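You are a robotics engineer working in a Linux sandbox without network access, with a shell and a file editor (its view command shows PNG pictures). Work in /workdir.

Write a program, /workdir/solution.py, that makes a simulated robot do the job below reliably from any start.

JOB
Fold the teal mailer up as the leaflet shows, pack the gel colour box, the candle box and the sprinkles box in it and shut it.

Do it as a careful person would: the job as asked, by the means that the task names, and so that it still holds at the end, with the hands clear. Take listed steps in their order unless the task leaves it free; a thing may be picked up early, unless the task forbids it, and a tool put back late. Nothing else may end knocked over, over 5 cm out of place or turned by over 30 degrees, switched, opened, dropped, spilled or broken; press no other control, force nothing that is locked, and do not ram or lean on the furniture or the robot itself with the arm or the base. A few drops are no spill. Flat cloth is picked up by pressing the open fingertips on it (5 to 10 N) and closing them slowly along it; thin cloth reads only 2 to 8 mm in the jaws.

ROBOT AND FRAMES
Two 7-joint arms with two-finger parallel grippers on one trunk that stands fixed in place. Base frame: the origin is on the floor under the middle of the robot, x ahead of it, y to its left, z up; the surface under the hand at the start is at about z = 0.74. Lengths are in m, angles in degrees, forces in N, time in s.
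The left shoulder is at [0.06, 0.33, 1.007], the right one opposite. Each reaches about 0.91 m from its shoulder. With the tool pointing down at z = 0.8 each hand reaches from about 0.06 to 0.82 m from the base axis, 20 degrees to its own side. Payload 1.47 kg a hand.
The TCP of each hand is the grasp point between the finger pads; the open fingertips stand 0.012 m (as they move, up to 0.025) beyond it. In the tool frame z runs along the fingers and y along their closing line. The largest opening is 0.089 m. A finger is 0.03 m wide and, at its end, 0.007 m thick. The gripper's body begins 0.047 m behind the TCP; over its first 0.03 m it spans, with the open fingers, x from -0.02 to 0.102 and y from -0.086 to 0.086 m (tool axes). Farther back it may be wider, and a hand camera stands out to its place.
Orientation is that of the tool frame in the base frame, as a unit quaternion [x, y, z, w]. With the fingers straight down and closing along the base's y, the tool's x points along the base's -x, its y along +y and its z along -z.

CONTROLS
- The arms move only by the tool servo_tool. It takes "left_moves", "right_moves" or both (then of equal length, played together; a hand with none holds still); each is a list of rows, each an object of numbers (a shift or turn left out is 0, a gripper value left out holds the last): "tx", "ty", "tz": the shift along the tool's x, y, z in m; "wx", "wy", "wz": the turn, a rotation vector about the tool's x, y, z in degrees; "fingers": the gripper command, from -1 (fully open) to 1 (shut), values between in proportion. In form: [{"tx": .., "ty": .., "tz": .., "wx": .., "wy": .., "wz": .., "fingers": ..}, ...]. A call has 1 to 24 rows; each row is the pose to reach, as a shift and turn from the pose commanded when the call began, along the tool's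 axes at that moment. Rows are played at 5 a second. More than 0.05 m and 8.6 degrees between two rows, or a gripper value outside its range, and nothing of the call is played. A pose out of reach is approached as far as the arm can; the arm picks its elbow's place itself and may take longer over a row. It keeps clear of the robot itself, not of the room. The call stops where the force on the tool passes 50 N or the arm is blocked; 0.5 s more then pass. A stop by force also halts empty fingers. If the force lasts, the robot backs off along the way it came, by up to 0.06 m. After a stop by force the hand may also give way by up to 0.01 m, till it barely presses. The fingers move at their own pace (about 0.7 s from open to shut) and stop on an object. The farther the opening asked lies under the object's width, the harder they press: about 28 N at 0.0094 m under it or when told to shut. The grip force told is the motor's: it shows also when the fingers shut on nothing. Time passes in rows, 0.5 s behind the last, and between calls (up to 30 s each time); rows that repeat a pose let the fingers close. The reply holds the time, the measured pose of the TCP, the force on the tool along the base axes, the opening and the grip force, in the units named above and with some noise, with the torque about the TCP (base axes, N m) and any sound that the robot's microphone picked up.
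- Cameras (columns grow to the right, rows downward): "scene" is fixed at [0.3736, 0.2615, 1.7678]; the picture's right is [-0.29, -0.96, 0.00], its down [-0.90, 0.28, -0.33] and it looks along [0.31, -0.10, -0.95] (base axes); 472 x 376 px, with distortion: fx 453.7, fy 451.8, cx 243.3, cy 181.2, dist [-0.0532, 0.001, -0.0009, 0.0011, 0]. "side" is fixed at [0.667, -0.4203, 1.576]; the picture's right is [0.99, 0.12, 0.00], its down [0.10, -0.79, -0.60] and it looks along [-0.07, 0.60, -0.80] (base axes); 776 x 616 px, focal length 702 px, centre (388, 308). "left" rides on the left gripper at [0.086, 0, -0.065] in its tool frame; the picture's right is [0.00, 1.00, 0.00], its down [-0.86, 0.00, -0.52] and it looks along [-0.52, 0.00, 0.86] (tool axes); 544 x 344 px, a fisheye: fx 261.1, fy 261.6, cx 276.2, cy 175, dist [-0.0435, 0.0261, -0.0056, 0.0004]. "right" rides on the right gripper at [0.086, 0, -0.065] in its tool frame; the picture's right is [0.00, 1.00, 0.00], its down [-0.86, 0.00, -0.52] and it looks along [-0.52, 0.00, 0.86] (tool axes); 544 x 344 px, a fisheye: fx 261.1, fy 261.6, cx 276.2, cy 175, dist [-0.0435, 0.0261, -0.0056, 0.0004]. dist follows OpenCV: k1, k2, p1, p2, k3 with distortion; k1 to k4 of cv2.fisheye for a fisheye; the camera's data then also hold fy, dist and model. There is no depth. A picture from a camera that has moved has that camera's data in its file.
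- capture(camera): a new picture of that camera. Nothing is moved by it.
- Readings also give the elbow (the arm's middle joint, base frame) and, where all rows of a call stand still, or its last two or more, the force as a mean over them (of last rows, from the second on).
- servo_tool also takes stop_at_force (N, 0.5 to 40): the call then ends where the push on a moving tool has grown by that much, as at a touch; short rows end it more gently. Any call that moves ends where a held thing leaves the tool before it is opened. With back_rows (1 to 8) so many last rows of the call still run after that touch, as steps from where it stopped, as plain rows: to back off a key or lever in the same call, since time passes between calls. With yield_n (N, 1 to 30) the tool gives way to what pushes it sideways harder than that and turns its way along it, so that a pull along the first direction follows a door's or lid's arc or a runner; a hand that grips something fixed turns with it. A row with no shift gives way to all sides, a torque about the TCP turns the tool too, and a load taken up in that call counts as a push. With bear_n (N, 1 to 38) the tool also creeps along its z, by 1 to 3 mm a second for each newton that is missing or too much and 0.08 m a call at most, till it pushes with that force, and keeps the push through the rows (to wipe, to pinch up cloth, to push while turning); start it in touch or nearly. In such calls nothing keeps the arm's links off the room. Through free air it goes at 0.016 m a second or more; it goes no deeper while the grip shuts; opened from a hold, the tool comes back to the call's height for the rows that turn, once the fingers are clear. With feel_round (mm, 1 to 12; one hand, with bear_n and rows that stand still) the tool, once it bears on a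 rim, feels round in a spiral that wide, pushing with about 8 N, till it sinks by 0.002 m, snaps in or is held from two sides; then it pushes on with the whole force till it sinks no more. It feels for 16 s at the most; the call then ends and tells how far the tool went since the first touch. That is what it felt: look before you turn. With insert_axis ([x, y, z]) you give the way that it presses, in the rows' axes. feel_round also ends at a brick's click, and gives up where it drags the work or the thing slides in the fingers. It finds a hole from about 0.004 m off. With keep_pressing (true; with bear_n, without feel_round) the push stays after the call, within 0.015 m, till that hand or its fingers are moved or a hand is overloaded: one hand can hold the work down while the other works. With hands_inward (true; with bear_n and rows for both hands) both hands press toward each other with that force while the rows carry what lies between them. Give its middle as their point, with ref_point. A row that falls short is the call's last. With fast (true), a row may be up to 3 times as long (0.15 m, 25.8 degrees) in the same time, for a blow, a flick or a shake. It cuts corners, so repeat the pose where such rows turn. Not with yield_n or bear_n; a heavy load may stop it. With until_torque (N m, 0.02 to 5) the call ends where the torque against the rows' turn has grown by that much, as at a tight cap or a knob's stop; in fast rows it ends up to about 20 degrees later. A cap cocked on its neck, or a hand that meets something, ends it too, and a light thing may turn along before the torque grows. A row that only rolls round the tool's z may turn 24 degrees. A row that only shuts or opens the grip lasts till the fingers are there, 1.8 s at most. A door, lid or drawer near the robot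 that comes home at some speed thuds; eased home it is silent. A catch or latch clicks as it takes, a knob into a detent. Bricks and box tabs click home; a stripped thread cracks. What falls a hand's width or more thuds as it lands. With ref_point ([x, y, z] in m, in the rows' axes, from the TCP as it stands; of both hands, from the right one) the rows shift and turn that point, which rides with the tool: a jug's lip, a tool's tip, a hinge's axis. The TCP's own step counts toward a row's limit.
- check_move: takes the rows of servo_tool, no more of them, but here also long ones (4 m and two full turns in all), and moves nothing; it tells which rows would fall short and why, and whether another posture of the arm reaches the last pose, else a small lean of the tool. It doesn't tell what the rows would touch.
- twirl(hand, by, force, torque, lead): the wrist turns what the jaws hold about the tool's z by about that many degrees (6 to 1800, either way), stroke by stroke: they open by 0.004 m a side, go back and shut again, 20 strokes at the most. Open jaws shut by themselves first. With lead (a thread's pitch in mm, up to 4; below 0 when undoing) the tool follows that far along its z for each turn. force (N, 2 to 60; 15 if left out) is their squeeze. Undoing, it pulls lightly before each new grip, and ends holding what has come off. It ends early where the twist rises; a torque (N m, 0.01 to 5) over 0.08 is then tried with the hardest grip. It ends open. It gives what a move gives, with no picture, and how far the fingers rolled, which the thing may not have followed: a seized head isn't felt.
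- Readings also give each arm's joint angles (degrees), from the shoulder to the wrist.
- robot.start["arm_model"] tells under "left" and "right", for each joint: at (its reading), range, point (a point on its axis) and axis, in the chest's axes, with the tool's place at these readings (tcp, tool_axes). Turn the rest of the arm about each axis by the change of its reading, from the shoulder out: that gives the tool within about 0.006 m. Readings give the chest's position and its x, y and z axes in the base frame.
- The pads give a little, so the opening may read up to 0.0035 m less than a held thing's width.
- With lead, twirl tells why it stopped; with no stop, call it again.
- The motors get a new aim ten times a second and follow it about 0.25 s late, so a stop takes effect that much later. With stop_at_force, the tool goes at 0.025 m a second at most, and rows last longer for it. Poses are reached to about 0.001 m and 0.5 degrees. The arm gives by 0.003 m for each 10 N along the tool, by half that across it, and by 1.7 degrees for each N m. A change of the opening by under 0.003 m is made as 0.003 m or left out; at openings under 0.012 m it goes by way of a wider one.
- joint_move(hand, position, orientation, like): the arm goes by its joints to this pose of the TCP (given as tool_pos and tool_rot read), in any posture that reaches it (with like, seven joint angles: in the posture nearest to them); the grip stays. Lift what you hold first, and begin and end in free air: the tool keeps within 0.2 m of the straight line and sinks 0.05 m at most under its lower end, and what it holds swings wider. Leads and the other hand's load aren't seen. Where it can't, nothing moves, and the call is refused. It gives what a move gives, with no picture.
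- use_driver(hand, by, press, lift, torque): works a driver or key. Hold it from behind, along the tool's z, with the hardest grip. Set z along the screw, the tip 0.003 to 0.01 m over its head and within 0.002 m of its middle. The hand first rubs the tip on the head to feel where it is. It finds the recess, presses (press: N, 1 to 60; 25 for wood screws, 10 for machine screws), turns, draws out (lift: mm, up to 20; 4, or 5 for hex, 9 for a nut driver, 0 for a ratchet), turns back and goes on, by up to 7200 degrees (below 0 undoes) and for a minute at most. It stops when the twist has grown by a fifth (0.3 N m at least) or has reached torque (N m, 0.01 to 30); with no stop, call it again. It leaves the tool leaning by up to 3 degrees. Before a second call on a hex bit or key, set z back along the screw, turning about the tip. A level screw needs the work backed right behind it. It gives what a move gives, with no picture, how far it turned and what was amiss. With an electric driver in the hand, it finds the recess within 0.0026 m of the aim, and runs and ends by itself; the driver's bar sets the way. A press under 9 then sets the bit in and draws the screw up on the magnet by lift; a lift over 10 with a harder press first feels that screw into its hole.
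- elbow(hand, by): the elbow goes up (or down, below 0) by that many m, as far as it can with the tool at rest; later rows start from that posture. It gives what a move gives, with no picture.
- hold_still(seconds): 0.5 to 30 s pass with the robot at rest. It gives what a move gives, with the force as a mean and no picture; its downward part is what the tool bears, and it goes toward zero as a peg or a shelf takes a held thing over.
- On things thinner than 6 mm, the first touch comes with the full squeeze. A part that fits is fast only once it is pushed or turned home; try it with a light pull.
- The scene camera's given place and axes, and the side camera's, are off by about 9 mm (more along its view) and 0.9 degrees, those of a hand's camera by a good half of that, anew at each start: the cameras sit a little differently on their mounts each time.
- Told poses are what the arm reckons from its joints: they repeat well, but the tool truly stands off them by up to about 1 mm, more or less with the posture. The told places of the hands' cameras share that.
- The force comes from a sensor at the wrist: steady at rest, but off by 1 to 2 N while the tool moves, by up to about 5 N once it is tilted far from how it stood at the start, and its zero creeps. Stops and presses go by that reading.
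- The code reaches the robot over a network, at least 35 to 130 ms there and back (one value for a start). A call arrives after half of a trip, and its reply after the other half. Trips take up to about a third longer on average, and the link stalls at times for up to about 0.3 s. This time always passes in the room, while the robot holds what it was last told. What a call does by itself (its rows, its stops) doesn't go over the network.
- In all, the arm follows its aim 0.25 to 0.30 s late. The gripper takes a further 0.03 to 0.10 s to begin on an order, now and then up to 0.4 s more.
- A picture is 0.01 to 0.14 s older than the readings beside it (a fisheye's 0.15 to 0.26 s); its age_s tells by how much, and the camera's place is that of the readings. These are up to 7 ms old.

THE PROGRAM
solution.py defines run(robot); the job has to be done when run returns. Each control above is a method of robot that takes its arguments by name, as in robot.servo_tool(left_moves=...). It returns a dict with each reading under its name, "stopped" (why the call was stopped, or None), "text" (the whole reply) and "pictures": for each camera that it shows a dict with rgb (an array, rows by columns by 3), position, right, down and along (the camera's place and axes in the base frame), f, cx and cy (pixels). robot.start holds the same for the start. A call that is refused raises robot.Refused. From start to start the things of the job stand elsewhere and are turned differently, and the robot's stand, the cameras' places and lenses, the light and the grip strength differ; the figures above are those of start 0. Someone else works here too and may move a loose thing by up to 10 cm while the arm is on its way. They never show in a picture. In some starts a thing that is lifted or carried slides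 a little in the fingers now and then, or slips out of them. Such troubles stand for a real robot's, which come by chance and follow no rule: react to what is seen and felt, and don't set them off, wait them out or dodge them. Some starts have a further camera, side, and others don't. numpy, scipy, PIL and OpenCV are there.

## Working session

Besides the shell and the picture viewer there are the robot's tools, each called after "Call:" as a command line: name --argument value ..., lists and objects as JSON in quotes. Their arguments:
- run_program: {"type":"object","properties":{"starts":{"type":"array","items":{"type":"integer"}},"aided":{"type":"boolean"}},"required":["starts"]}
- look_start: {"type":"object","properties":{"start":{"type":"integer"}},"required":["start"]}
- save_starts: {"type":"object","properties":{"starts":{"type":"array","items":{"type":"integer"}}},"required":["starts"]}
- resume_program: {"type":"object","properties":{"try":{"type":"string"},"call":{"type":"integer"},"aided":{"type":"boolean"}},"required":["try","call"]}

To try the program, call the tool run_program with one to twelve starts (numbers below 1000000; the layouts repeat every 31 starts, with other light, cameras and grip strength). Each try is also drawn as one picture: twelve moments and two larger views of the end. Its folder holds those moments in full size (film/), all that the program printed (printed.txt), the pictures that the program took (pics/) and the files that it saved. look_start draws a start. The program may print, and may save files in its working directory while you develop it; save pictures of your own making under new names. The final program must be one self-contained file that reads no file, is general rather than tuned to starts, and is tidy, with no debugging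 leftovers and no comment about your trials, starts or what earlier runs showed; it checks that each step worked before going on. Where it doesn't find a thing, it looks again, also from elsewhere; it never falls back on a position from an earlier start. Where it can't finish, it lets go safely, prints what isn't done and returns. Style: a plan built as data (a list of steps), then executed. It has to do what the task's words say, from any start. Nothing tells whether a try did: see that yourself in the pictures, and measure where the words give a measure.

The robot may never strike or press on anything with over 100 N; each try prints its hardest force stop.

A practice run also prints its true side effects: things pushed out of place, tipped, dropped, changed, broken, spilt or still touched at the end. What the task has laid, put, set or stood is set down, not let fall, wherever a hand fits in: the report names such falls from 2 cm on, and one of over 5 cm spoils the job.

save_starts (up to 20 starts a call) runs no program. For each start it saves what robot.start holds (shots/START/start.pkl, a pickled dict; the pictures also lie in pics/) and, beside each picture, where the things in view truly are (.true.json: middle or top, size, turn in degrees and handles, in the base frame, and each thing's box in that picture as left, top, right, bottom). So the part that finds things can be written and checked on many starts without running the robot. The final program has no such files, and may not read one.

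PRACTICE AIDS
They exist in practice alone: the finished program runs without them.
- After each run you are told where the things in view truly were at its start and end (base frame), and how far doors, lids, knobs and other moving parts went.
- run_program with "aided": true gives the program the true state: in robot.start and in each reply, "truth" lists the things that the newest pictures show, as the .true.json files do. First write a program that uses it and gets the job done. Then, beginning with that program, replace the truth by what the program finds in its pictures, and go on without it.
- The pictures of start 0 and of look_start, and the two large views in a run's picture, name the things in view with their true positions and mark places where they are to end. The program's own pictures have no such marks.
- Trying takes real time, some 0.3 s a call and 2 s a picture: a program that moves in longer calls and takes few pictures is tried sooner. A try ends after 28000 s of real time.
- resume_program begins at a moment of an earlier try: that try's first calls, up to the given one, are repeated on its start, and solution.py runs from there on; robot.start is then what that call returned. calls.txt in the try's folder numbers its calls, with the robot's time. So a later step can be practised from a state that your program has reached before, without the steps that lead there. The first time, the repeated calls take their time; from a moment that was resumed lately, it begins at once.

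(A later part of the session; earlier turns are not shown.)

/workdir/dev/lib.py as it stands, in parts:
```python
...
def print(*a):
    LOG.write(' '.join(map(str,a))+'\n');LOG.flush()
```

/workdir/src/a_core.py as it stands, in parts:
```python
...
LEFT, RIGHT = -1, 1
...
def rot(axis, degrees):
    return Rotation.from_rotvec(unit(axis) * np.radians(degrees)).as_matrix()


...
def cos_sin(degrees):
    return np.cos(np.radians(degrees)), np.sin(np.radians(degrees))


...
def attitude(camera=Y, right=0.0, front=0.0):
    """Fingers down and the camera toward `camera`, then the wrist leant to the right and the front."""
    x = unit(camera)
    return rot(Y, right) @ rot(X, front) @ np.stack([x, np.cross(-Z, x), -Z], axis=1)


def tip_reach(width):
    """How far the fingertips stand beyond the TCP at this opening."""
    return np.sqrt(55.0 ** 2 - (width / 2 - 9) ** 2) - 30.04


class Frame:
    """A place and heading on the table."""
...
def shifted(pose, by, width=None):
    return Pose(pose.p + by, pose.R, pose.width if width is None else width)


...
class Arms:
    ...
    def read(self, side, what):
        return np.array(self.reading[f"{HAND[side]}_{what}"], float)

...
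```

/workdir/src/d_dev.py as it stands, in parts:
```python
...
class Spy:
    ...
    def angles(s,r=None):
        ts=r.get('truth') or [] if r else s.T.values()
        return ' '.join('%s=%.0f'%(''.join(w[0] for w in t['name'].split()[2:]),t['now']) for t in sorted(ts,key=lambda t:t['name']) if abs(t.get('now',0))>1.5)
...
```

```bash
cd /workdir/src; cat c_job.py; cat d_dev.py; cat e_truth.py; cat mk; cat last; cat fake.py
```

```text
# ------------------------------------------------------------------------------------- steps

BASE = Frame(0, 0, 0)
TILTED = attitude(front=30)


class Job:
    def __init__(self, robot):
        self.arms = Arms(robot)
        self.frame = None

    def at(self, *args, **options):
        return self.frame.pose(*args, **options)

    def go(self, side, way, **pace):
        self.arms.move({side: way}, **pace)

    def raised(self, side, by, width=None):
        return shifted(self.arms.aim[side], self.frame.R @ by, width)

    def wait(self, seconds):
        self.arms.reading = self.arms.robot.hold_still(seconds=float(seconds))

    def outward(self, side, point):
        """The level direction from a shoulder to a point."""
        return unit((point - self.arms.chain[side].points[0]) * [1, 1, 0])

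    def give(self, side, force):
        """How far an arm yields to this force on its tool."""
        r = self.outward(side, self.arms.aim[side].p)
        return (0.45 * np.eye(3) + 0.18 * (np.outer(r, Z) + np.outer(Z, r))) @ force

    def bear_down(self, side, touch, force):
        """From just above `touch`, press straight down there and stay."""
        self.arms.tare(side)
        self.go(side, [touch, shifted(touch, -self.give(side, force * Z))], step=7)
        for _ in range(3):
            missing = force * Z - self.arms.force(side)
            if abs(missing[2]) < 0.3 * force:
                return
            self.go(side, shifted(self.arms.aim[side], -self.give(side, missing)))
        raise Failed("the hand did not come to bear on the mailer")

    def park(self):
        for side in (LEFT, RIGHT):
            self.arms.travel(side, BASE.pose([400, -side * 330, 250], attitude(X), OPEN))

    def pry_side(self, side, front):
        """Lift the free edge of a side wall by friction and bend it till it stays up."""
        R = attitude(right=2.5 * side, front=front)
        outer = int(np.sign(R[0, 1])) * side

        def pad(inward, z):
            return self.at([side * (250 - inward), -14 * bool(front), z], R, OPEN, outer, -bool(front))

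        self.go(side, [pad(-9, 60), pad(-9, 8)])
        self.arms.tare(side)
        for z in (-0.7, -1.7, -2.7, -3.7):
            self.go(side, pad(-8, z), step=4)
            if self.arms.force(side)[2] > 1.8:
                break
        self.go(side, pad(3.5, z), step=3)
        curl = [(0.4, 3), (1.2, 8), (2.5, 14), (4.7, 22), (8, 31), (12, 41), (17, 50),
                (24, 58), (32, 64), (42, 68), (52, 69), (62, 69)]
        self.go(side, [pad(3.5 + inward, z + 1 + up) for inward, up in curl])
        self.go(side, [pad(55, 85), pad(-12, 85)])

    def take_handle(self, side, front):
        """Sweep the bent-up inner wall upright with one pad and pinch it."""
        R = attitude(front=front)
        outer = int(np.sign(R[0, 1])) * side
        sweep = [(262, 85), (262, 14), (240, 14), (226, 22), (212, 30), (197, 36), (182, 38)]
        way = [self.at([side * x, 0, z], R, 50, outer) for x, z in sweep]
        way += [self.at([side * 182, 0, 38], R, width, outer) for width in (34, 18, 3)]
        self.go(side, way + [self.at([side * 180.5, 0, 38], R)] * 3, step=30)
        log('width',self.arms.width(side),self.arms.read(side,'grasp_force'))

    def make_handle(self):
        self.look()
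        spot = [70, 0, 3]
        away = self.frame.R.T @ self.outward(RIGHT, self.frame.to_base(spot))
        hold = self.at(spot, rot(np.cross(away, Z), 20) @ attitude(away), edge=-1)
        self.arms.travel(LEFT, self.at([-215, 0, 110], attitude(), OPEN))
        self.go(RIGHT, [shifted(hold, 100 * Z), shifted(hold, 8 * Z)])
        self.bear_down(RIGHT, hold, 10)
        self.pry_side(LEFT, 0)
        self.look()
        self.take_handle(LEFT, 0)

    def drag(self):
        self.go(RIGHT, [self.raised(RIGHT, [0, 0, 100]), BASE.pose([520, -130, 150], attitude(X), 0)])
        self.look()
        goal = self.goal()
        self.go(LEFT, self.frame.carried(self.arms.aim[LEFT], goal), step=20, turn=5)
        self.frame = goal
        self.look()

    def let_go_handle(self):
        return [self.raised(LEFT, [0, 0, 0], 30)] * 2 + [self.raised(LEFT, [-10, 0, 70], 30)]

    def raise_back(self):
        R = attitude(right=50)
        grip = self.arms.aim[LEFT]
        self.arms.move({LEFT: [grip, self.frame.turned(grip, [0, -134, 0], X, 10)],
                        RIGHT: [self.at([185, 210, 90], R), self.at([180, 210, 11], R)]}, step=30)
        self.go(RIGHT, self.at([138, 210, 11], R), step=15)
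        hold = self.at([-80, -35, 3], rot([1, -1, 0], 42) @ attitude([1, 1, 0]), edge=-1)
        hold = self.at([-80, -35, 7.5], rot([1, -1, 0], 42) @ attitude([-1, 1, 0]))
        self.go(LEFT, [self.frame.turned(grip, [0, -134, 0], X, 3)])
        self.go(LEFT, self.let_go_handle() + [shifted(hold, 90 * Z), shifted(hold, 20 * Z)])
        self.bear_down(LEFT, hold, 22)

        def wing(angle):
            c, s = cos_sin(angle)
            return self.at([138, 66.5 + 146 * c + 16 * s, 146 * s - 20 * c], R)

        self.go(RIGHT, [wing(a) for a in (20, 30, 40, 50, 60, 70, 80)])
        self.go(RIGHT, [wing(60), wing(40), wing(25), shifted(wing(25), self.frame.R @ [50, 0, 0])])

    def crease_back(self):
        self.look()
        R = attitude(right=50)

        def wall(angle, x=60):
            c, s = cos_sin(angle)
            return self.at([x, 66.5 + 80 * c + 1.5 * s, 1.5 + 80 * s - 1.5 * c], R, edge=-1)

        self.go(RIGHT, [wall(45, 190), wall(45, 150), wall(70, 130), wall(90, 110), wall(95, 80)]
                + [wall(a, 80) for a in (105, 115, 125, 135, 140)], step=20)
        self.wait(30)
        self.go(RIGHT, [wall(a, 80) for a in (125, 110, 95, 80, 70)] + [wall(70, 200)], step=30)

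    def raise_front(self):
        self.go(LEFT, [self.raised(LEFT, [0, 0, 40]), self.at([-237, 0, 100], TILTED, 50)])
        self.look()
        self.take_handle(LEFT, 30)
        R = attitude(front=42)
        grip = self.arms.aim[LEFT]
        self.go(RIGHT, [self.at([200, -60, 110], attitude(right=25, front=25)), self.at([40, -165, 90], R, edge=1)])
        self.arms.move({LEFT: self.frame.turned(grip, [0, 68, 0], X, -16),
                        RIGHT: self.at([40, -160, 25], R, edge=1)}, step=15)
        self.go(RIGHT, self.at([40, -110, 25], R, edge=1), step=15)
        hold = self.at([-92, 20, 7], attitude(right=-35))
        self.go(LEFT, [self.frame.turned(grip, [0, 68, 0], X, -11)])
        self.go(LEFT, self.let_go_handle() + [shifted(hold, self.frame.R @ [-90, 0, 90]), shifted(hold, 20 * Z)])
        self.bear_down(LEFT, hold, 22)

        def wall(angle):
            c, s = cos_sin(angle)
            return self.at([40, -66.5 - 54 * c - 1.5 * s, 1.5 + 54 * s - 1.5 * c], R, edge=1)

        self.go(RIGHT, [wall(a) for a in (35, 45, 55, 65, 75, 85)])
        self.look()
        self.go(RIGHT, [wall(a) for a in (95, 105, 115, 125, 135, 140)])
        self.wait(30)
        self.go(RIGHT, [wall(a) for a in (125, 110, 95, 80, 65)])


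PLAN = [
    ("park", Job.park),
    ("handle", Job.make_handle),
    ("drag", Job.drag),
    ("raise back", Job.raise_back),
    ("crease back", Job.crease_back),
    ("raise front", Job.raise_front),
]

# ================================================================= DEV HARNESS
import pickle
LOG=open('log.txt','w')
def log(*a):
    LOG.write(' '.join(map(str,a))+'\n');LOG.flush()
np.set_printoptions(precision=1,suppress=True,linewidth=200)
class Spy:
    def __init__(s,robot):
        s.r=robot;s.Refused=robot.Refused;s.start=dict(robot.start);s.T={};s.n=0;s.data=[];s.fake=type(robot).__name__=='Fake';s.job=None
        s.resumed='arm_model' not in s.start or s.start.get('clock',0)>0
        s.take(s.start)
    def take(s,r):
        for t in r.get('truth') or []: s.T[t['name']]=t
    def angles(s,r=None):
        ts=r.get('truth') or [] if r else s.T.values()
        return ' '.join('%s=%.0f'%(''.join(w[0] for w in t['name'].split()[2:]),t['now']) for t in sorted(ts,key=lambda t:t['name']) if abs(t.get('now',0))>1.5)
    def note(s,r,kind):
        import sys
        s.n+=1;s.take(r);f=sys._getframe(2);who=[]
        while f and len(who)<1:
            if f.f_code.co_name not in('move','travel','picture','go'): who.append('%s:%d'%(f.f_code.co_name,f.f_lineno-f.f_code.co_firstlineno))
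            f=f.f_back
        m=s.T.get('teal mailer',{})
        if 'clock' in r and 'left_force' in r:
            M=s.job.frame.R if s.job and s.job.frame else np.eye(3)
            F=lambda h:'%.0f,%.0f,%.0f'%tuple(np.round(M.T@r[h+'_force'])+0.)
            extra=[l for l in r['text'].split('\n') if 'short' in l or 'stopped' in l or 'sound' in l or 'click' in l]
            a=s.angles(r);old=getattr(s,'olda',{});new=dict(x.split('=') for x in a.split())
            for t in r.get('truth') or []:
                if 'now' in t: new.setdefault(''.join(w[0] for w in t['name'].split()[2:]),'0')
            ch=' '.join('%s=%s'%kv for kv in new.items() if old.get(kv[0],'0')!=kv[1]);old.update(new);s.olda=old
            mm='m%s,%s,%s/%d/%d'%(*[int(v*1000) for v in m['centre']],m['yaw'],m['tilt']) if m else ''
            log('#%d t%.0f'%(s.n,r['clock']),kind+who[0],mm if mm!=getattr(s,'oldm','') else '',ch,'L',F('left'),'R',F('right'),*[e[:230] for e in extra]);s.oldm=mm
        s.data.append((s.n,who[0],{k:v for k,v in r.items() if k not in('pictures',)},{k:tuple(v) for k,v in s.job.arms.aim.items()} if s.job else None,r.get('pictures') if kind=='P ' else None))
        return r
    def servo_tool(s,**k): return s.note(s.r.servo_tool(**k),'')
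    def hold_still(s,**k): return s.note(s.r.hold_still(**k),'W ')
    def joint_move(s,**k):
        try: return s.note(s.r.joint_move(**k),'J ')
        except s.Refused as e: s.n+=1;log('#%d refused'%s.n,k['hand'],e);raise
    def capture(s,**k): return s.note(s.r.capture(**k),'P ')
    def check_move(s,**k): s.n+=1;return s.r.check_move(**k)
_chain=Chain.__init__
def _init(self,start,hand): _chain(self,start if 'arm_model' in start and not start.get('clock') else START0,hand)
Chain.__init__=_init
def true_frame(spy):
    T=spy.T;m=T['teal mailer'];yaw=m['yaw'];c=np.array(m['centre'][:2])*1000
    return Frame(*c,yaw)
_require=require
def dev_run(robot,first=0,last=None,truth=True,offset=0):
    global require,print
    spy=Spy(robot);spy.n=offset;print=log
    if spy.fake: require=lambda c,m:None
    job=Job(spy);spy.job=job;job.spy=spy
    if truth: use_truth(job,spy)
    try:
        for name,step,*args in PLAN[first:last]:
            log('==',name,'after call',spy.n);step(job,*args)
            if not spy.fake: 
                spy.capture(camera='side');log('   ',spy.angles())
    except (Failed,robot.Refused) as e:
        log('FAILED',e);spy.capture(camera='side')
    except Exception:
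        import traceback;log(traceback.format_exc())
        if spy.fake: raise
    if not spy.fake: pickle.dump(spy.data,open('data.pkl','wb'))
def use_truth(job,spy):
    def look():
        if not spy.fake or job.frame is None: job.frame=true_frame(spy)
    job.look=look;look()
    b=spy.T.get('black slate board')
    job.goal=lambda:Frame(450,300 if b and b['centre'][1]>-0.2 else 100,-90)
#!/bin/bash
# usage: mk "args of dev_run"
cd /workdir/src; cat a_core.py $(ls b_*.py 2>/dev/null) c_job.py ../dev/model0.py d_dev.py e_truth.py > ../solution.py; echo "def run(robot): dev_run(robot,$1)" >> ../solution.py
#!/bin/bash
ls -d /workdir/runs/*/ | sort -V | tail -${1:-1}
"""Kinematic stand-in for the robot: catches errors, reach and joint limits."""
import traceback,sys,pickle,json,glob,os
import numpy as np
from scipy.spatial.transform import Rotation as Rot
import builtins
exec(open('/workdir/dev/kin.py').read())
class Fake:
    class Refused(Exception): pass
    def __init__(s,start,G):
        s.G=G;s.start=pickle.load(open(f'/workdir/shots/{start}/start.pkl','rb'))
        T={}
        for f in glob.glob(f'/workdir/shots/{start}/pics/*.true.json'):
            for t in json.load(open(f))['things']: T[t['name']]=t
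        s.T=T;s.start['truth']=list(T.values());s.fake=True
        H=('left','right')
        s.arm={h:Arm(s.start,h) for h in H};s.q={h:s.arm[h].q0.copy() for h in H}
        s.P={h:s.arm[h].fk(s.q[h])[:2] for h in H};s.w={h:0.089 for h in H};s.t=0;s.n=0;s.trace=[]
    def reply(s):
        s.n+=1
        r={'stopped':None,'text':'','clock':round(s.t,1),'truth':list(s.T.values()),'pictures':s.start['pictures']}
        for h in s.P:
            r.update({h+'_tool_pos':list(s.P[h][0]),h+'_tool_rot':list(Rot.from_matrix(s.P[h][1]).as_quat()),h+'_force':[0,0,0.],h+'_ft_torque':[0,0,0],h+'_grip_width':max(s.w[h],0.002),h+'_grasp_force':0,h+'_joint angles':[float(v) for v in s.q[h].round()]})
        return r
    def servo_tool(s,left_moves=None,right_moves=None,**k):
        mv={h:m for h,m in (('left',left_moves),('right',right_moves)) if m}
        P0=dict(s.P);bad={}
        for i in range(len(next(iter(mv.values())))):
            for h,m in mv.items():
                r=m[i];p0,R0=P0[h]
                p=p0+R0@[r.get(a,0) for a in ('tx','ty','tz')];R=R0@Rot.from_rotvec([r.get(a,0) for a in ('wx','wy','wz')],degrees=True).as_matrix()
                s.P[h]=(p,R);s.q[h],miss=s.arm[h].solve(p,R,s.q[h],n=15)
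                if 'fingers' in r: s.w[h]=(1-r['fingers'])*0.0445
                if miss>0.002 or (s.q[h]<s.arm[h].lo).any() or (s.q[h]>s.arm[h].hi).any(): bad[h]=(i,round(miss,3),s.q[h].round())
            s.t+=0.2;s.trace.append((s.n+1,dict(s.P),{h:q.copy() for h,q in s.q.items()},dict(s.w)))
        s.ext={h:(np.minimum(s.ext[h][0],q),np.maximum(s.ext[h][1],q)) for h,q in s.q.items()} if s.n>2 else {h:(q,q) for h,q in s.q.items()}
        if bad: builtins.print('call',s.n+1,[f.name for f in traceback.extract_stack()][3:6],'LIMIT',bad)
        s.t+=0.7;return s.reply()
    def joint_move(s,hand,position,orientation,like=None):
        p=np.array(position);R=Rot.from_quat(orientation).as_matrix()
        q,miss=s.arm[hand].solve(p,R,like if like is not None else s.q[hand])
        if miss>0.002: builtins.print('call',s.n+1,'JUMP MISS',hand,miss)
        s.t+=1+np.abs(q-s.q[hand]).max()/55;s.q[hand]=q;s.P[hand]=(p,R);return s.reply()
    def capture(s,camera): return s.reply()
    def hold_still(s,seconds): s.t+=seconds;return s.reply()
if __name__=='__main__':
    os.makedirs('/tmp/fk',exist_ok=True);os.chdir('/tmp/fk')
    for st in sys.argv[1:]:
        G={};exec(compile(open('/workdir/solution.py').read(),'/workdir/solution.py','exec'),G)
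        f=Fake(int(st),G);G['Job'].bear_down=lambda j,side,touch,force:j.go(side,touch,step=7);G['run'](f);print(st,'time',round(f.t),'calls',f.n,*[(h[0],list(map(int,a)),list(map(int,b))) for h,(a,b) in f.ext.items()])
```

```bash
cd /workdir/src; sed -i 's/if s.n>2 else/if hasattr(s,"ext") else/' fake.py; ./mk "0,None"; python3 fake.py 14 0 19 1; cat ../dev/kin.py | head -60; ls ../dev ../runs | head -120
```

```text
14 time 135 calls 38 ('l', [-3, -28, -124, 133, -2, -19, -69], [128, 26, 11, 168, 135, 44, 10]) ('r', [-19, 9, 11, 88, -21, -79, -43], [48, 53, 54, 127, 95, 56, 25])
0 time 138 calls 38 ('l', [-18, -6, -21, 99, 0, 8, -114], [-4, 37, 2, 157, 100, 61, -20]) ('r', [-5, 9, -69, 66, -23, 6, -16], [134, 72, 48, 114, 47, 56, 73])
19 time 143 calls 39 ('l', [-2, -28, -124, 122, -5, -19, -67], [128, 26, 9, 168, 135, 45, 163]) ('r', [-17, 9, 11, 79, -18, -79, -44], [48, 53, 54, 127, 95, 56, 25])
1 time 141 calls 38 ('l', [-1, -15, -49, 124, -2, 10, -113], [27, 32, 1, 158, 100, 71, 109]) ('r', [-5, 9, -69, 52, -18, 6, -16], [134, 72, 48, 114, 49, 56, 73])
class Arm:
    """Kinematics of one arm, from the model that the robot gives."""
    def __init__(s,start,hand):
        m=start['arm_model'][hand];C=np.array(start['chest axes']).T;o=np.array(start['chest position'])
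        s.q0=np.array(m['at']);s.lo,s.hi=np.array(m['range']).T
        s.pt=np.array(m['point'])@C.T+o;s.ax=np.array(m['axis'])@C.T;s.ax/=np.linalg.norm(s.ax,axis=1)[:,None]
        s.tcp=C@m['tcp']+o;s.R0=Rot.from_quat(start[hand+'_tool_rot']).as_matrix()
    def fk(s,q):
        R=np.eye(3);t=np.zeros(3);pts=[];axs=[]
        for a,p,Q in zip(s.ax,s.pt,Rot.from_rotvec(s.ax*np.radians(q-s.q0)[:,None]).as_matrix()):
            pts.append(R@p+t);axs.append(R@a);t=t+R@(p-Q@p);R=R@Q
        return R@s.tcp+t,R@s.R0,np.array(pts),np.array(axs)
    def solve(s,p,R,q,swivel=None,n=60):
        q=np.array(q,float)
        for _ in range(n):
            p1,R1,pts,axs=s.fk(q)
            e=np.r_[p-p1,0.3*Rot.from_matrix(R@R1.T).as_rotvec()]
            J=np.r_[np.cross(axs,p1-pts).T,0.3*axs.T]
            miss=np.linalg.norm(e)
            if swivel is not None:
                J=np.r_[J,0.05*np.eye(7)[2:3]];e=np.r_[e,0.05*np.radians(swivel-q[2])]
            d=np.degrees(np.linalg.solve(J.T@J+1e-4*np.eye(7),J.T@e))
            if np.abs(d).max()<0.01: break
            q=q+d*min(1,15/np.abs(d).max())
        return q,miss
    def posture(s,p,R,swivel=0.0):
        w=p-R[:,2]*0.25-s.pt[0]
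        q=np.array([np.degrees(np.arctan2(w[1],w[0]))*s.ax[0,2],10,0,110,0,60,0.])
        R1=s.fk(q)[1];q[6]=np.degrees(np.arctan2(R1[:,1]@R[:,0],R1[:,0]@R[:,0]))*np.sign(s.ax[6]@s.R0[:,2])
        q,miss=s.solve(p,R,q,swivel)
        q[[0,2,4,6]]=(q[[0,2,4,6]]+180)%360-180
        return q,miss
../dev:
base.py
e1.py
e2.py
e3.py
fake.py
geo.py
kin.py
last
lib.py
mk
model0.py
t.py
top.py
x1.py
x2.py

../runs:
003_start14
004_start14
005_start14
006_start14
007_start14
008_start14
009_start14
010_start14
011_start14
012_start14
013_start14
013_start30
015_start107
015_start14
015_start45
015_start76
016_start107
016_start14
016_start45
016_start76
017_start107
017_start14
017_start45
017_start76
018_start14
018_start45
019_start107
019_start138
019_start14
019_start45
019_start76
```

View /workdir/start0/pics/000_side.png

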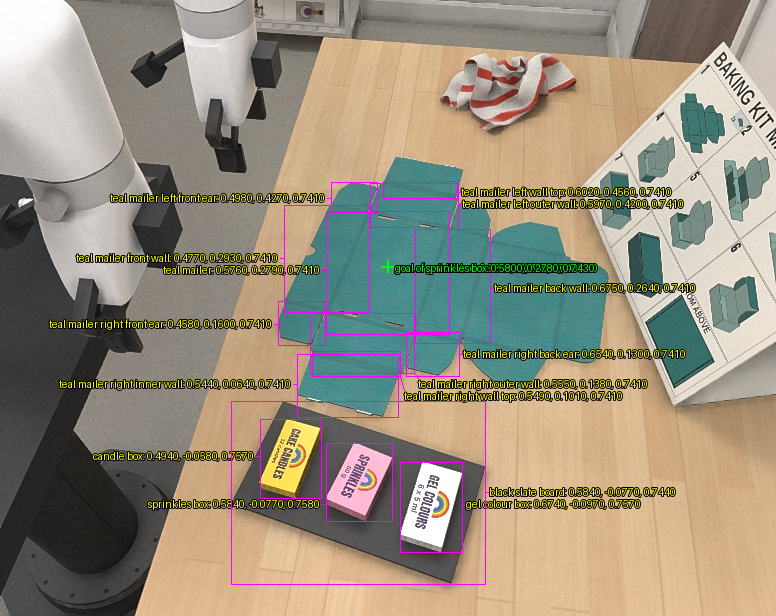

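Call:
run_program --starts '[14,0]' --aided true

```text
start 14: the program ran to its end; ended at 44 s after 23 calls; force stops 1, the hardest at 50 N; side effects: prize box right back ear is still touched; prize box left inner is still touched; prize box right dust is still touched; picture: runs/020_start14/film.png
truly, at the start (base frame, m): teal mailer middle [0.506, 0.13, 0.741], turned -87.0 degrees; gel colour box middle [0.45, -0.387, 0.757], turned 148.0 degrees; teal mailer inside top [0.51, 0.13, 0.743], turned -87.0 degrees; candle box middle [0.552, -0.234, 0.757], turned 149.0 degrees; sprinkles box middle [0.501, -0.31, 0.758], turned 142.0 degrees; black slate board middle [0.501, -0.31, 0.744], turned 146.0 degrees; teal mailer front wall middle [0.406, 0.124, 0.741], turned to 0.0 degrees (shut 90.0, open 0.0); teal mailer right front ear middle [0.415, -0.011, 0.741], turned to -0.0 degrees (shut 90.0, open 0.0); teal mailer right outer wall middle [0.515, -0.012, 0.741], turned to 0.0 degrees (shut 90.0, open 0.0); teal mailer back wall middle [0.607, 0.136, 0.741], turned to -0.0 degrees (shut 90.0, open 0.0); teal mailer left front ear middle [0.399, 0.259, 0.741], turned to -0.0 degrees (shut 90.0, open 0.0); teal mailer right wall top middle [0.517, -0.05, 0.741], turned to 0.0 degrees (shut 90.0, open 0.0); teal mailer left outer wall middle [0.498, 0.272, 0.741], turned to 0.0 degrees (shut 90.0, open 0.0); teal mailer right back ear middle [0.613, 0.001, 0.741], turned to 0.0 degrees (shut 90.0, open 0.0); teal mailer right inner wall middle [0.519, -0.086, 0.741], turned to 0.0 degrees (shut 90.0, open 0.0); teal mailer left wall top middle [0.495, 0.309, 0.741], turned to 0.0 degrees (shut 90.0, open 0.0)
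truly, at the end (base frame, m): teal mailer middle [0.475, 0.015, 0.752], turned -65.0 degrees; gel colour box middle [0.45, -0.387, 0.757], turned 148.0 degrees; teal mailer inside top [0.478, 0.017, 0.753], turned -65.0 degrees; candle box middle [0.573, -0.261, 0.757], turned 146.0 degrees; sprinkles box middle [0.501, -0.31, 0.758], turned 142.0 degrees; teal mailer right back ear middle [0.621, -0.066, 0.764], turned to -1.7 degrees (shut 90.0, open 0.0); teal mailer left inner wall middle [0.404, 0.17, 0.781], turned to 16.2 degrees (shut 90.0, open 0.0); teal mailer right lid wing middle [0.708, -0.012, 0.77], turned to 4.0 degrees (shut 90.0, open 0.0); teal mailer left wall top middle [0.402, 0.175, 0.745], turned to 84.0 degrees (shut 90.0, open 0.0); teal mailer left outer wall middle [0.416, 0.144, 0.742], turned to 4.8 degrees (shut 90.0, open 0.0); teal mailer left back ear middle [0.509, 0.178, 0.743], turned to 4.3 degrees (shut 90.0, open 0.0); teal mailer right outer wall middle [0.534, -0.114, 0.764], turned to -0.9 degrees (shut 90.0, open 0.0); teal mailer left front ear middle [0.329, 0.096, 0.742], turned to 4.4 degrees (shut 90.0, open 0.0); teal mailer right wall top middle [0.549, -0.148, 0.767], turned to 0.3 degrees (shut 90.0, open 0.0); teal mailer back wall middle [0.566, 0.057, 0.753], turned to 1.9 degrees (shut 90.0, open 0.0); teal mailer lid middle [0.656, 0.098, 0.757], turned to 0.8 degrees (shut 90.0, open 0.0)
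truly, parts that move: teal mailer front wall turns from 90 (shut) to 0 (open) degrees: 0 at the start, 0 to 2.1 on the way, 1.7 at the end; teal mailer right front ear turns from 90 (shut) to 0 (open) degrees: -0 at the start, -0 to 0.1 on the way, 0.1 at the end; teal mailer right outer wall turns from 90 (shut) to 0 (open) degrees: 0 at the start, -0.9 to 0 on the way, -0.9 at the end; teal mailer back wall turns from 90 (shut) to 0 (open) degrees: -0 at the start, -1 to 1.9 on the way, 1.9 at the end; teal mailer left front ear turns from 90 (shut) to 0 (open) degrees: -0 at the start, -0 to 4.4 on the way, 4.4 at the end; teal mailer right wall top turns from 90 (shut) to 0 (open) degrees: 0 at the start, 0 to 0.3 on the way, 0.3 at the end; teal mailer left outer wall turns from 90 (shut) to 0 (open) degrees: 0 at the start, -0.1 to 8 on the way, 4.8 at the end; teal mailer right back ear turns from 90 (shut) to 0 (open) degrees: 0 at the start, -1.7 to 0.1 on the way, -1.7 at the end

start 0: the program ran to its end; ended at 144 s after 43 calls; force stops 0; side effects: prize board was pushed out of place; prize box left side is still touched; picture: runs/020_start0/film.png
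truly, at the start (base frame, m): teal mailer middle [0.576, 0.279, 0.741], turned -99.0 degrees; gel colour box middle [0.674, -0.097, 0.757], turned -100.0 degrees; teal mailer inside top [0.58, 0.278, 0.743], turned -99.0 degrees; candle box middle [0.494, -0.058, 0.757], turned -99.0 degrees; sprinkles box middle [0.584, -0.077, 0.758], turned -106.0 degrees; teal mailer right front ear middle [0.458, 0.16, 0.741], turned to -0.0 degrees (shut 90.0, open 0.0); teal mailer front wall middle [0.477, 0.293, 0.741], turned to 0.0 degrees (shut 90.0, open 0.0); teal mailer right outer wall middle [0.555, 0.138, 0.741], turned to 0.0 degrees (shut 90.0, open 0.0); teal mailer right wall top middle [0.549, 0.101, 0.741], turned to 0.0 degrees (shut 90.0, open 0.0); teal mailer right inner wall middle [0.544, 0.064, 0.741], turned to 0.0 degrees (shut 90.0, open 0.0); teal mailer left front ear middle [0.498, 0.427, 0.741], turned to -0.0 degrees (shut 90.0, open 0.0); black slate board middle [0.584, -0.077, 0.744], turned -102.0 degrees; teal mailer right back ear middle [0.654, 0.13, 0.741], turned to 0.0 degrees (shut 90.0, open 0.0); teal mailer back wall middle [0.675, 0.264, 0.741], turned to -0.0 degrees (shut 90.0, open 0.0); teal mailer left outer wall middle [0.597, 0.42, 0.741], turned to 0.0 degrees (shut 90.0, open 0.0); teal mailer left wall top middle [0.602, 0.456, 0.741], turned to 0.0 degrees (shut 90.0, open 0.0)
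truly, at the end (base frame, m): teal mailer middle [0.562, 0.153, 0.742], turned -97.0 degrees; gel colour box middle [0.675, -0.181, 0.757], turned -90.0 degrees; teal mailer inside top [0.566, 0.153, 0.743], turned -97.0 degrees; candle box middle [0.492, -0.173, 0.757], turned -89.0 degrees; sprinkles box middle [0.584, -0.177, 0.758], turned -96.0 degrees; teal mailer left wall top middle [0.585, 0.332, 0.742], turned to 10.7 degrees (shut 90.0, open 0.0); teal mailer left outer wall middle [0.58, 0.295, 0.741], turned to -0.1 degrees (shut 90.0, open 0.0); teal mailer left inner wall middle [0.589, 0.367, 0.752], turned to 4.8 degrees (shut 90.0, open 0.0); teal mailer front wall middle [0.463, 0.166, 0.742], turned to -0.0 degrees (shut 90.0, open 0.0); teal mailer left back ear middle [0.678, 0.275, 0.742], turned to 0.3 degrees (shut 90.0, open 0.0); teal mailer right front ear middle [0.447, 0.032, 0.742], turned to 0.2 degrees (shut 90.0, open 0.0); teal mailer left front ear middle [0.481, 0.299, 0.742], turned to 0.3 degrees (shut 90.0, open 0.0); teal mailer right outer wall middle [0.545, 0.012, 0.742], turned to 0.0 degrees (shut 90.0, open 0.0); teal mailer right wall top middle [0.54, -0.025, 0.742], turned to -0.0 degrees (shut 90.0, open 0.0); teal mailer left lid wing middle [0.777, 0.25, 0.742], turned to 0.1 degrees (shut 90.0, open 0.0); teal mailer back wall middle [0.662, 0.141, 0.741], turned to 0.0 degrees (shut 90.0, open 0.0)
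truly, parts that move: teal mailer right front ear turns from 90 (shut) to 0 (open) degrees: -0 at the start, -0 to 0.2 on the way, 0.2 at the end; teal mailer front wall turns from 90 (shut) to 0 (open) degrees: 0 at the start, 0 to 0.3 on the way, -0 at the end; teal mailer right outer wall turns from 90 (shut) to 0 (open) degrees: 0 at the start, 0 to 0.1 on the way, 0 at the end; teal mailer right wall top turns from 90 (shut) to 0 (open) degrees: 0 at the start, -0.1 to 0 on the way, -0 at the end; teal mailer right inner wall turns from 90 (shut) to 0 (open) degrees: 0 at the start, 0 to 0 on the way, -0 at the end; teal mailer left front ear turns from 90 (shut) to 0 (open) degrees: -0 at the start, -0 to 0.4 on the way, 0.3 at the end; teal mailer right back ear turns from 90 (shut) to 0 (open) degrees: 0 at the start, 0 to 0.1 on the way, 0 at the end; teal mailer back wall turns from 90 (shut) to 0 (open) degrees: -0 at the start, -0 to -0 on the way, 0 at the end
```

```bash
cd /workdir/src; for d in $(./last 2); do echo $d; cat $d/log.txt; done
```

```text
/workdir/runs/020_start0/
== park after call 0
#1 t4 J park:2 m576,279,741/-99/0  L 0,0,0 R 0,0,0
#2 t7 J park:2   L 0,0,0 R 0,0,0
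    
== handle after call 3
#4 t9 J make_handle:5   L 0,0,0 R 0,0,0
#5 t14 make_handle:6   L 0,0,1 R 0,0,0
#6 t15 bear_down:3   L 0,0,0 R -1,1,5
#7 t16 bear_down:8   L 0,0,1 R 1,0,7
#8 t17 pry_side:8   L 0,0,0 R -2,1,7
#9 t18 pry_side:11   L -1,0,2 R -2,1,6
#10 t20 pry_side:14 m575,278,741/-98/0  L -5,1,2 R 1,0,8
#11 t23 pry_side:17 m575,277,741/-98/0 liw=2 lwt=8 L -1,0,1 R 2,0,8
#12 t24 pry_side:18   L 0,0,0 R 2,0,8
#13 t28 take_handle:7 m570,222,741/-98/0 liw=4 lwt=10 L 0,0,0 R 3,0,8
width 0.0 22.6
    liw=4 lwt=10
== drag after call 14
#15 t32 drag:1   L 0,0,0 R 0,0,0
#16 t34 drag:4   L 0,0,0 R 0,0,0
    liw=4 lwt=10
== raise back after call 17
#18 t38 raise_back:3   L 0,0,0 R 0,2,2
#19 t39 raise_back:5   L 0,0,0 R 0,3,1
#20 t40 raise_back:8   L 0,0,1 R 0,2,2
#21 t44 raise_back:9   L 0,0,0 R 0,3,2
#22 t45 bear_down:3 m571,222,741/-98/0  L 1,-2,18 R 0,2,2
#23 t48 raise_back:16   L 1,-1,17 R 0,2,2
#24 t50 raise_back:17   L 1,0,17 R -1,2,2
    liw=4 lwt=10
== crease back after call 25
#26 t54 crease_back:8   L 1,-1,17 R 0,2,2
#27 t85 W wait:1   L 1,0,17 R 0,2,2
#28 t87 crease_back:11   L 1,-1,17 R 0,2,2
    liw=4 lwt=10
== raise front after call 29
#30 t90 raise_front:1 m570,223,742/-98/0  L 0,0,0 R 0,2,2
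#31 t94 take_handle:7 m562,153,741/-97/0 liw=5 lwt=11 L 0,0,0 R 0,2,2
width 0.0 22.7
#32 t98 raise_front:6   L 0,0,1 R 0,-1,0
#33 t100 raise_front:7   L 0,-1,0 R 0,-1,0
#34 t101 raise_front:9 m562,153,742/-97/0  L 0,-1,0 R 0,-1,0
#35 t102 raise_front:11   L 0,-1,0 R 0,-1,0
#36 t106 raise_front:12   L 0,0,0 R 0,-1,0
#37 t107 bear_down:3   L 0,0,13 R 0,-1,0
#38 t108 bear_down:8   L 0,1,19 R 0,-1,0
#39 t110 raise_front:19   L 0,0,19 R 0,-1,0
#40 t112 raise_front:21   L 0,0,19 R 0,-1,0
#41 t142 W wait:1   L 0,0,19 R 0,-1,0
#42 t144 raise_front:23   L 0,0,19 R 1,-1,0
    liw=5 lwt=11
/workdir/runs/020_start14/
== park after call 0
#1 t4 J park:2 m506,130,741/-87/0  L 0,0,0 R 0,0,0
#2 t8 J park:2   L 0,0,0 R -1,0,0
    
== handle after call 3
#4 t9 J make_handle:5   L 0,0,0 R -1,0,0
#5 t12 make_handle:6   L 0,0,0 R 1,-1,0
#6 t13 bear_down:3   L 0,0,0 R 2,-1,6
#7 t14 bear_down:8   L 0,0,0 R 2,-1,8
#8 t15 pry_side:8   L 0,0,0 R 1,-1,8
#9 t17 pry_side:11   L 0,-1,2 R 1,0,8
#10 t17 pry_side:11   L 0,-1,4 R 1,-1,7
#11 t19 pry_side:14   L -4,-1,3 R 2,-1,8
#12 t22 pry_side:17 m506,128,741/-86/0 liw=16 lwt=66 L -3,-4,8 R 3,-1,8
#13 t23 pry_side:18  liw=2 lwt=30 L 0,0,0 R 3,-1,9
#14 t32 take_handle:7 m508,122,741/-86/0 liw=17 lwt=66 L 3,0,1 R 0,0,7
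width 6.1000000000000005 8.5
    liw=17 lwt=66
== drag after call 15
#16 t34 drag:1 m508,130,741/-86/0 liw=16 lwt=72 L 0,0,1 R 0,0,1
#17 t36 drag:4 m452,100,742/-89/0 liw=15 lwt=73 L 0,0,1 R 0,0,0
    liw=15 lwt=73
== raise back after call 18
#19 t38 raise_back:3 m448,100,759/-90/9 fw=2 liw=14 low=6 lwt=70 L 0,0,0 R 1,1,0
#20 t40 raise_back:5   L 0,0,0 R 1,1,0
#21 t40 raise_back:8 m449,100,756/-90/5 bw=2 lfe=3 low=8 lwt=72 rlw=4 L -1,0,0 R 2,2,-1
#22 t44 raise_back:9 m475,15,752/-65/5 lbe=4 lfe=4 liw=16 low=5 lwt=84 rbe=-2 L -1,-1,4 R 1,3,0 stopped in row 14 (left hand): the force on the tool passed its limit at 50 N (the readings are from after the stop); the commanded pose is now the measured one
FAILED stopped in row 14 (left hand): the force on the tool passed its limit at 50 N (the readings are from after the stop); the commanded pose is now the measured one
```

View /workdir/runs/020_start14/film.png

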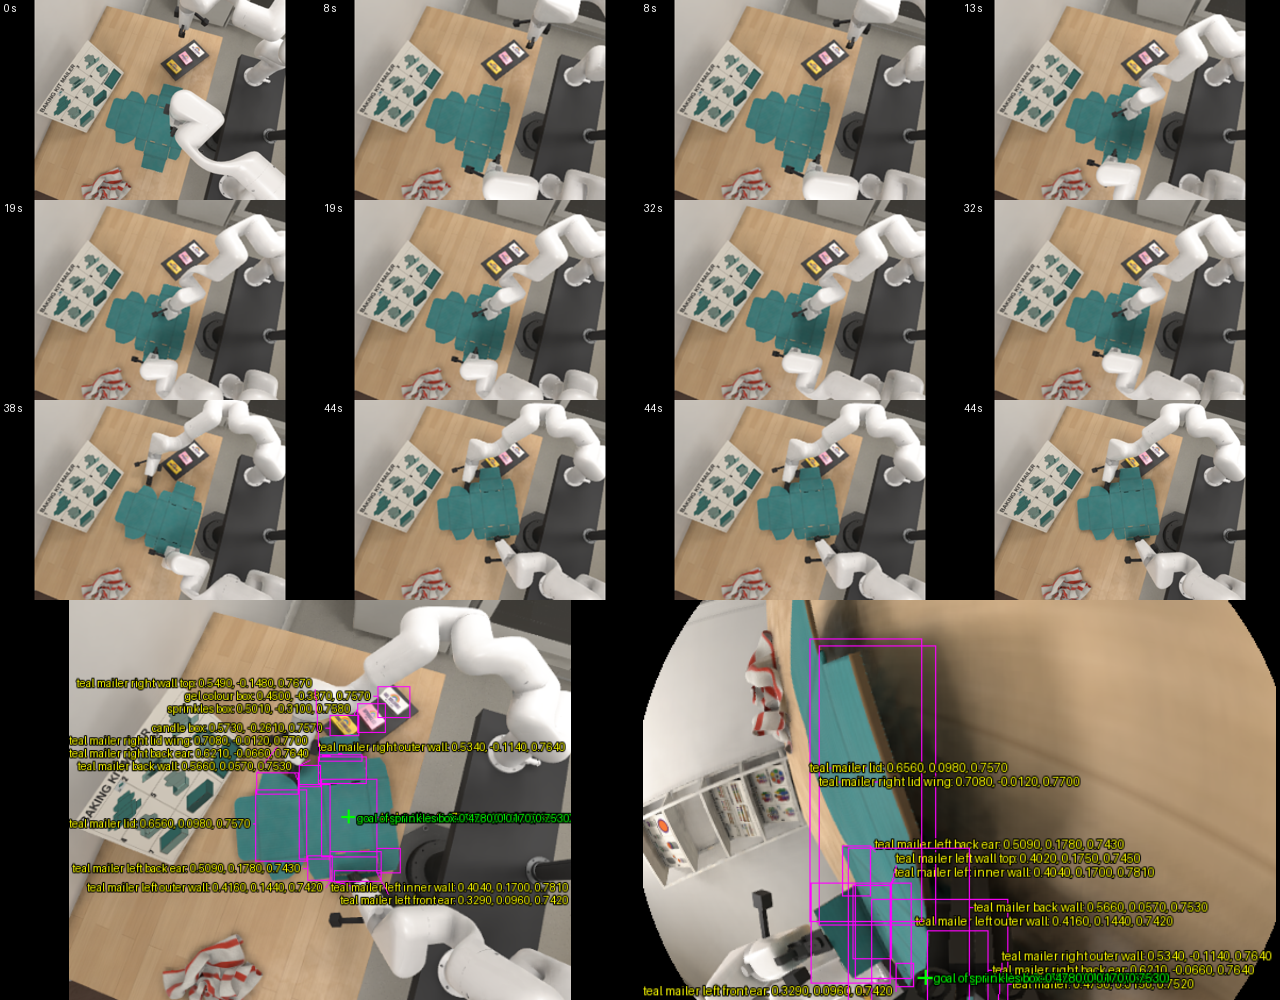

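```bash
cd /workdir/src; cat > b_1model.py <<'EOF'


# ------------------------------------------------------------------------------------ mailer

FRONT, BACK = -1, 1
CARD = 3.0
HALF_LENGTH, HALF_DEPTH, HEIGHT = 108.3, 66.5, 68.3

Panel = namedtuple("Panel", "parent way hinge outline")


def mirrored(half, axis):
    """An outline made of `half` and its mirror image, with coordinate `axis` turned round."""
    half = np.array(half, float)
    return np.r_[half, (half * np.where(np.arange(2) == axis, -1, 1))[::-1]]


def cutting_pattern():
    """The panels of the flat blank: what each hangs on, which way it points, its crease and outline."""
    panels = {
        "floor": Panel(None, Y, 0, mirrored([(108.3, -66.5), (108.3, 66.5)], 0)),
        ("wall", FRONT): Panel("floor", -Y, 66.5, mirrored(
            [(105, -66.5), (105, -134.3), (11, -134.3), (9, -127.5), (3.5, -123.8)], 0)),
        ("wall", BACK): Panel("floor", Y, 66.5, mirrored([(105, 66.5), (105, 134.8)], 0)),
        "lid": Panel(("wall", BACK), Y, 134.8, mirrored([(96.5, 134.8), (96.5, 264.5)], 0)),
        "flap": Panel("lid", Y, 264.5, mirrored(
            [(93, 264.5), (93, 309), (90.7, 317.5), (84.5, 323.7), (76, 326)], 0)),
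    }
    ear = np.array([(105, 132.7), (141.5, 130.5), (166.5, 117), (166.5, 74.5), (163, 70.3), (105, 70.3)])
    wing = np.array([(96.3, 137), (105, 138), (120, 146), (135, 161), (147, 178), (156, 193), (156, 237), (96.3, 258)])
    for side in (LEFT, RIGHT):
        for end in (FRONT, BACK):
            panels["ear", side, end] = Panel(("wall", end), side * X, 105, ear * [side, end])
        panels["wing", side] = Panel("lid", side * X, 96.3, wing * [side, 1])
        parent = "floor"
        for name, (x0, y0), (x1, y1) in (("outer", (108.3, 68.5), (176.2, 68.5)), ("top", (176.2, 64.5), (183.1, 64.5)),
                                         ("inner", (183.1, 64.5), (249.7, 61.5))):
            panels[name, side] = Panel(parent, side * X, x0, mirrored([(side * x0, y0), (side * x1, y1)], 1))
            parent = name, side
    return panels


PANELS = cutting_pattern()


def folded(angles):
    """For each panel, the turn and shift that take it from the flat blank to where these folds put it."""
    places = {}
    for name, panel in PANELS.items():
        R, t = places.get(panel.parent, (np.eye(3), np.zeros(3)))
        if angles.get(name):
            Q, hinge = rot(np.cross(panel.way, Z), angles[name]), panel.hinge * panel.way + CARD / 2 * Z
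            R, t = R @ Q, t + R @ (hinge - Q @ hinge)
        places[name] = R, t
    return places
EOF
cat > clear.py <<'EOF'
"""Offline clearance check of the gripper against the mailer's panels (design tool)."""
exec(open('/workdir/src/a_core.py').read());exec(open('/workdir/src/b_1model.py').read())
np.set_printoptions(precision=1,suppress=True,linewidth=200)
F0=Frame(0,0,0);F0.origin[2]=0
at=F0.pose
def _box(x,y,z,h=5):
    g=[np.linspace(a,b,max(2,int(abs(b-a)/h)+1)) for a,b in (x,y,z)]
    P=np.stack(np.meshgrid(*g),-1).reshape(-1,3)
    on=np.zeros(len(P),bool)
    for i,(a,b) in enumerate((x,y,z)): on|=(P[:,i]==a)|(P[:,i]==b)
    return P[on]
def gripper(w):
    t=tip_reach(w);T=tip_reach(0);h=w/2;G={}
    both=lambda P:np.r_[P,P*[1,-1,1]]
    G['tip']=both(_box((-16,16),(h,h+7),(t-12,t),2))
    G['finger']=both(np.r_[_box((-16,16),(h,h+7),(t-45,t-12),3),_box((-8,8),(h,h+14),(t-62,t-12),3)])
    k=55+(88-55)*w/89
    G['knuckle']=both(np.concatenate([_box((-14,14),(y-8,y),(z-4,z+4),4) for y,z in zip(np.linspace(h+22,k,7),np.linspace(t-45,T-70,7))]+[_box((-14,14),(20,k),(T-90,T-67))]))
    G['body']=_box((-22,35),(-52,52),(T-154,T-77))
    G['backbox']=_box((-58,-22),(-25,25),(T-154,T-112))
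    G['camera']=np.r_[_box((77,117),(-22,22),(T-130,T-95)),np.concatenate([_box((x-6,x+6),(-12,12),(T-d-5,T-d+5)) for x,d in zip(np.linspace(40,90,6),np.linspace(154,128,6))])]
    a=np.linspace(0,2*np.pi,40);G['wrist']=np.concatenate([np.c_[42*np.cos(a),42*np.sin(a),0*a+T-d] for d in range(154,330,8)])
    return G
def points(pose): return {k:P@pose.R.T+pose.p for k,P in gripper(pose.width).items()}
def poly_dist(P,O):
    A=O;B=np.roll(O,-1,0);D=B-A
    t=np.clip(((P[:,None]-A)*D).sum(-1)/(D*D).sum(-1),0,1);d=np.linalg.norm(P[:,None]-A-t[...,None]*D,axis=-1).min(1)
    cr=((A[:,1]>P[:,1:2])!=(B[:,1]>P[:,1:2]))&(P[:,:1]<A[:,0]+(P[:,1:2]-A[:,1])*D[:,0]/np.where(D[:,1]==0,1e-9,D[:,1]))
    return np.where(cr.sum(1)%2==1,0,d)
def nm(n): return n if isinstance(n,str) else n[0]+''.join({-1:'-',1:'+'}[v] for v in n[1:])
def clearance(pose,angles,other=None,limit=14):
    out={};G=points(pose);pl=folded(angles)
    for part,P in G.items():
        if P[:,2].min()<limit: out[part,'table']=P[:,2].min()
        for name,(R,t) in pl.items():
            Q=(P-t)@R;near=np.abs(Q[:,2]-1.5)<limit+2
            if near.any():
                d=np.hypot(poly_dist(Q[near,:2],PANELS[name].outline),Q[near,2]-1.5).min()-1.5
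                if d<limit: out[part,nm(name)]=d
    if other is not None:
        from scipy.spatial import cKDTree
        for p2,Q in points(other).items():
            tr=cKDTree(Q)
            for part,P in G.items():
                d=tr.query(P,distance_upper_bound=40)[0].min()
                if d<35: out[part,'other.'+p2]=d
    return out
def show(label,pose,angles,other=None,limit=14):
    print(label,' '.join('%s/%s=%.0f'%(*k,v) for k,v in sorted(clearance(pose,angles,other,limit).items(),key=lambda kv:kv[1])))
def draw(poses,angles,file='/workdir/v/a.png',views=((-60,30),(0,90),(0,0),(90,0)),size=400,scale=0.75):
    ims=[];pl=folded(angles)
    for az,el in views:
        V=rot(X,-(90-el))@rot(Z,-az);im=np.full((size,size,3),255,np.uint8);items=[]
        px=lambda P:np.c_[size/2+scale*((P-[0,0,70])@V.T)[:,0],size/2-scale*((P-[0,0,70])@V.T)[:,1]]
        for name,(R,t) in pl.items():
            O=PANELS[name].outline;P=np.c_[O,0*O[:,0]+1.5]@R.T+t
            cv2.polylines(im,[np.int32(px(P)*16)],True,(110,110,0),1,cv2.LINE_AA,4)
        for pose,col in zip(poses,((0,0,200),(200,0,0),(0,150,0),(120,0,120))):
            for part,P in points(pose).items():
                for u,v in np.int32(px(P[::3])):
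                    if 0<=u<size and 0<=v<size: im[v,u]=col
        ims.append(im)
    cv2.imwrite(file,np.hstack(ims))
EOF
cat > /tmp/t1.py <<'EOF'
exec(open('/workdir/src/clear.py').read())
H={('top',-1):60,('inner',-1):8}
show('old hold',at([-80, -35, 27.5], rot([1, -1, 0], 42) @ attitude([-1, 1, 0])),H)
h1=at([-20,-15,3],attitude(-X,front=20),0)
show('hold1',shifted(h1,2.4*Z),{**H,('wall',1):80,'lid':8})
for lean in (40,45):
  h2=at([50,-56,7.5],attitude(-X,front=lean),0)
  show('hold2',h2,{**H,('wall',1):138,'lid':4})
R=attitude(right=50)
for a in (70,90,100,120,138):
    c,s=cos_sin(a)
    show(a,at([80,66.5+80*c+1.5*s,1.5+80*s-1.5*c],R,edge=-1),{('wall',1):a},h2)
EOF
python3 /tmp/t1.py; python3 -c "
import json
for t in json.load(open('/workdir/shots/14/pics/000_side.true.json'))['things'][:9]: print(t)" 2>/dev/null | cut -c1-600 | tail -3; ls /workdir/runs/020_start14/film /workdir/runs/020_start14/pics
```

```text
old hold camera/inner-=13
hold1 tip/floor=0 tip/table=3 finger/floor=9 finger/table=12
hold2 body/flap=-1 wrist/flap=-1 tip/floor=0 body/lid=1 knuckle/lid=1 tip/table=3 tip/wall-=3 finger/wall-=5 finger/table=8 finger/floor=8
hold2 tip/floor=-0 tip/table=3 finger/wall-=3 tip/wall-=3 body/flap=4 finger/table=6 finger/floor=7 knuckle/lid=8 body/lid=10 wrist/flap=12 knuckle/wall-=13
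70 finger/wing+=-1 tip/lid=-1 knuckle/wing+=-1 finger/lid=-1 knuckle/lid=-1 body/wing+=-1 tip/wing+=1 tip/wall+=6 body/lid=8 finger/wall+=12
90 body/wing+=-1 finger/wing+=-1 finger/lid=-1 tip/lid=-1 tip/wing+=1 knuckle/wing+=1 knuckle/lid=1 backbox/wing+=4 tip/wall+=5 body/lid=8 finger/wall+=11
100 tip/lid=-1 backbox/wing+=-1 finger/lid=-0 body/wing+=0 finger/wing+=0 tip/wing+=1 knuckle/wing+=3 tip/wall+=5 knuckle/lid=9 finger/wall+=10 body/lid=12 finger/ear++=13
120 tip/lid=-1 finger/lid=1 finger/wing+=2 tip/wing+=2 tip/wall+=4 backbox/wing+=4 knuckle/wing+=6 finger/wall+=7 finger/ear++=10 body/wing+=12
138 tip/lid=-1 finger/lid=1 tip/wall+=2 tip/wing+=2 finger/wing+=2 finger/wall+=4 knuckle/wing+=8 finger/ear++=9
{'name': 'teal mailer front wall', 'centre': [0.406, 0.124, 0.741], 'moves': 'turns', 'axis': [-0.06, 1.0, 0.0], 'pivot': [0.44, 0.126, 0.741], 'now': 0.0, 'shut_open': [90.0, 0.0], 'box': [384, 360, 494, 487]}
{'name': 'teal mailer right front ear', 'centre': [0.415, -0.011, 0.741], 'handles': [[0.421, -0.035, 0.741]], 'moves': 'turns', 'axis': [-1.0, -0.06, 0.0], 'pivot': [0.411, 0.019, 0.741], 'now': -0.0, 'shut_open': [90.0, 0.0], 'box': [453, 336, 500, 375]}
{'name': 'teal mailer right outer wall', 'centre': [0.515, -0.012, 0.741], 'moves': 'turns', 'axis': [-1.0, -0.06, 0.0], 'pivot': [0.513, 0.022, 0.741], 'now': 0.0, 'shut_open': [90.0, 0.0], 'box': [374, 304, 470, 359]}
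/workdir/runs/020_start14/film:
00_0s.png
01_8s.png
02_8s.png
03_13s.png
04_19s.png
05_19s.png
06_32s.png
07_32s.png
08_38s.png
09_44s.png
10_44s.png
11_44s.png

/workdir/runs/020_start14/pics:
000_left.json
000_left.png
000_right.json
000_right.png
000_scene.json
000_scene.png
000_side.json
000_side.png
004_side.json
004_side.png
019_side.json
019_side.png
022_side.json
022_side.png
029_side.json
029_side.png
```

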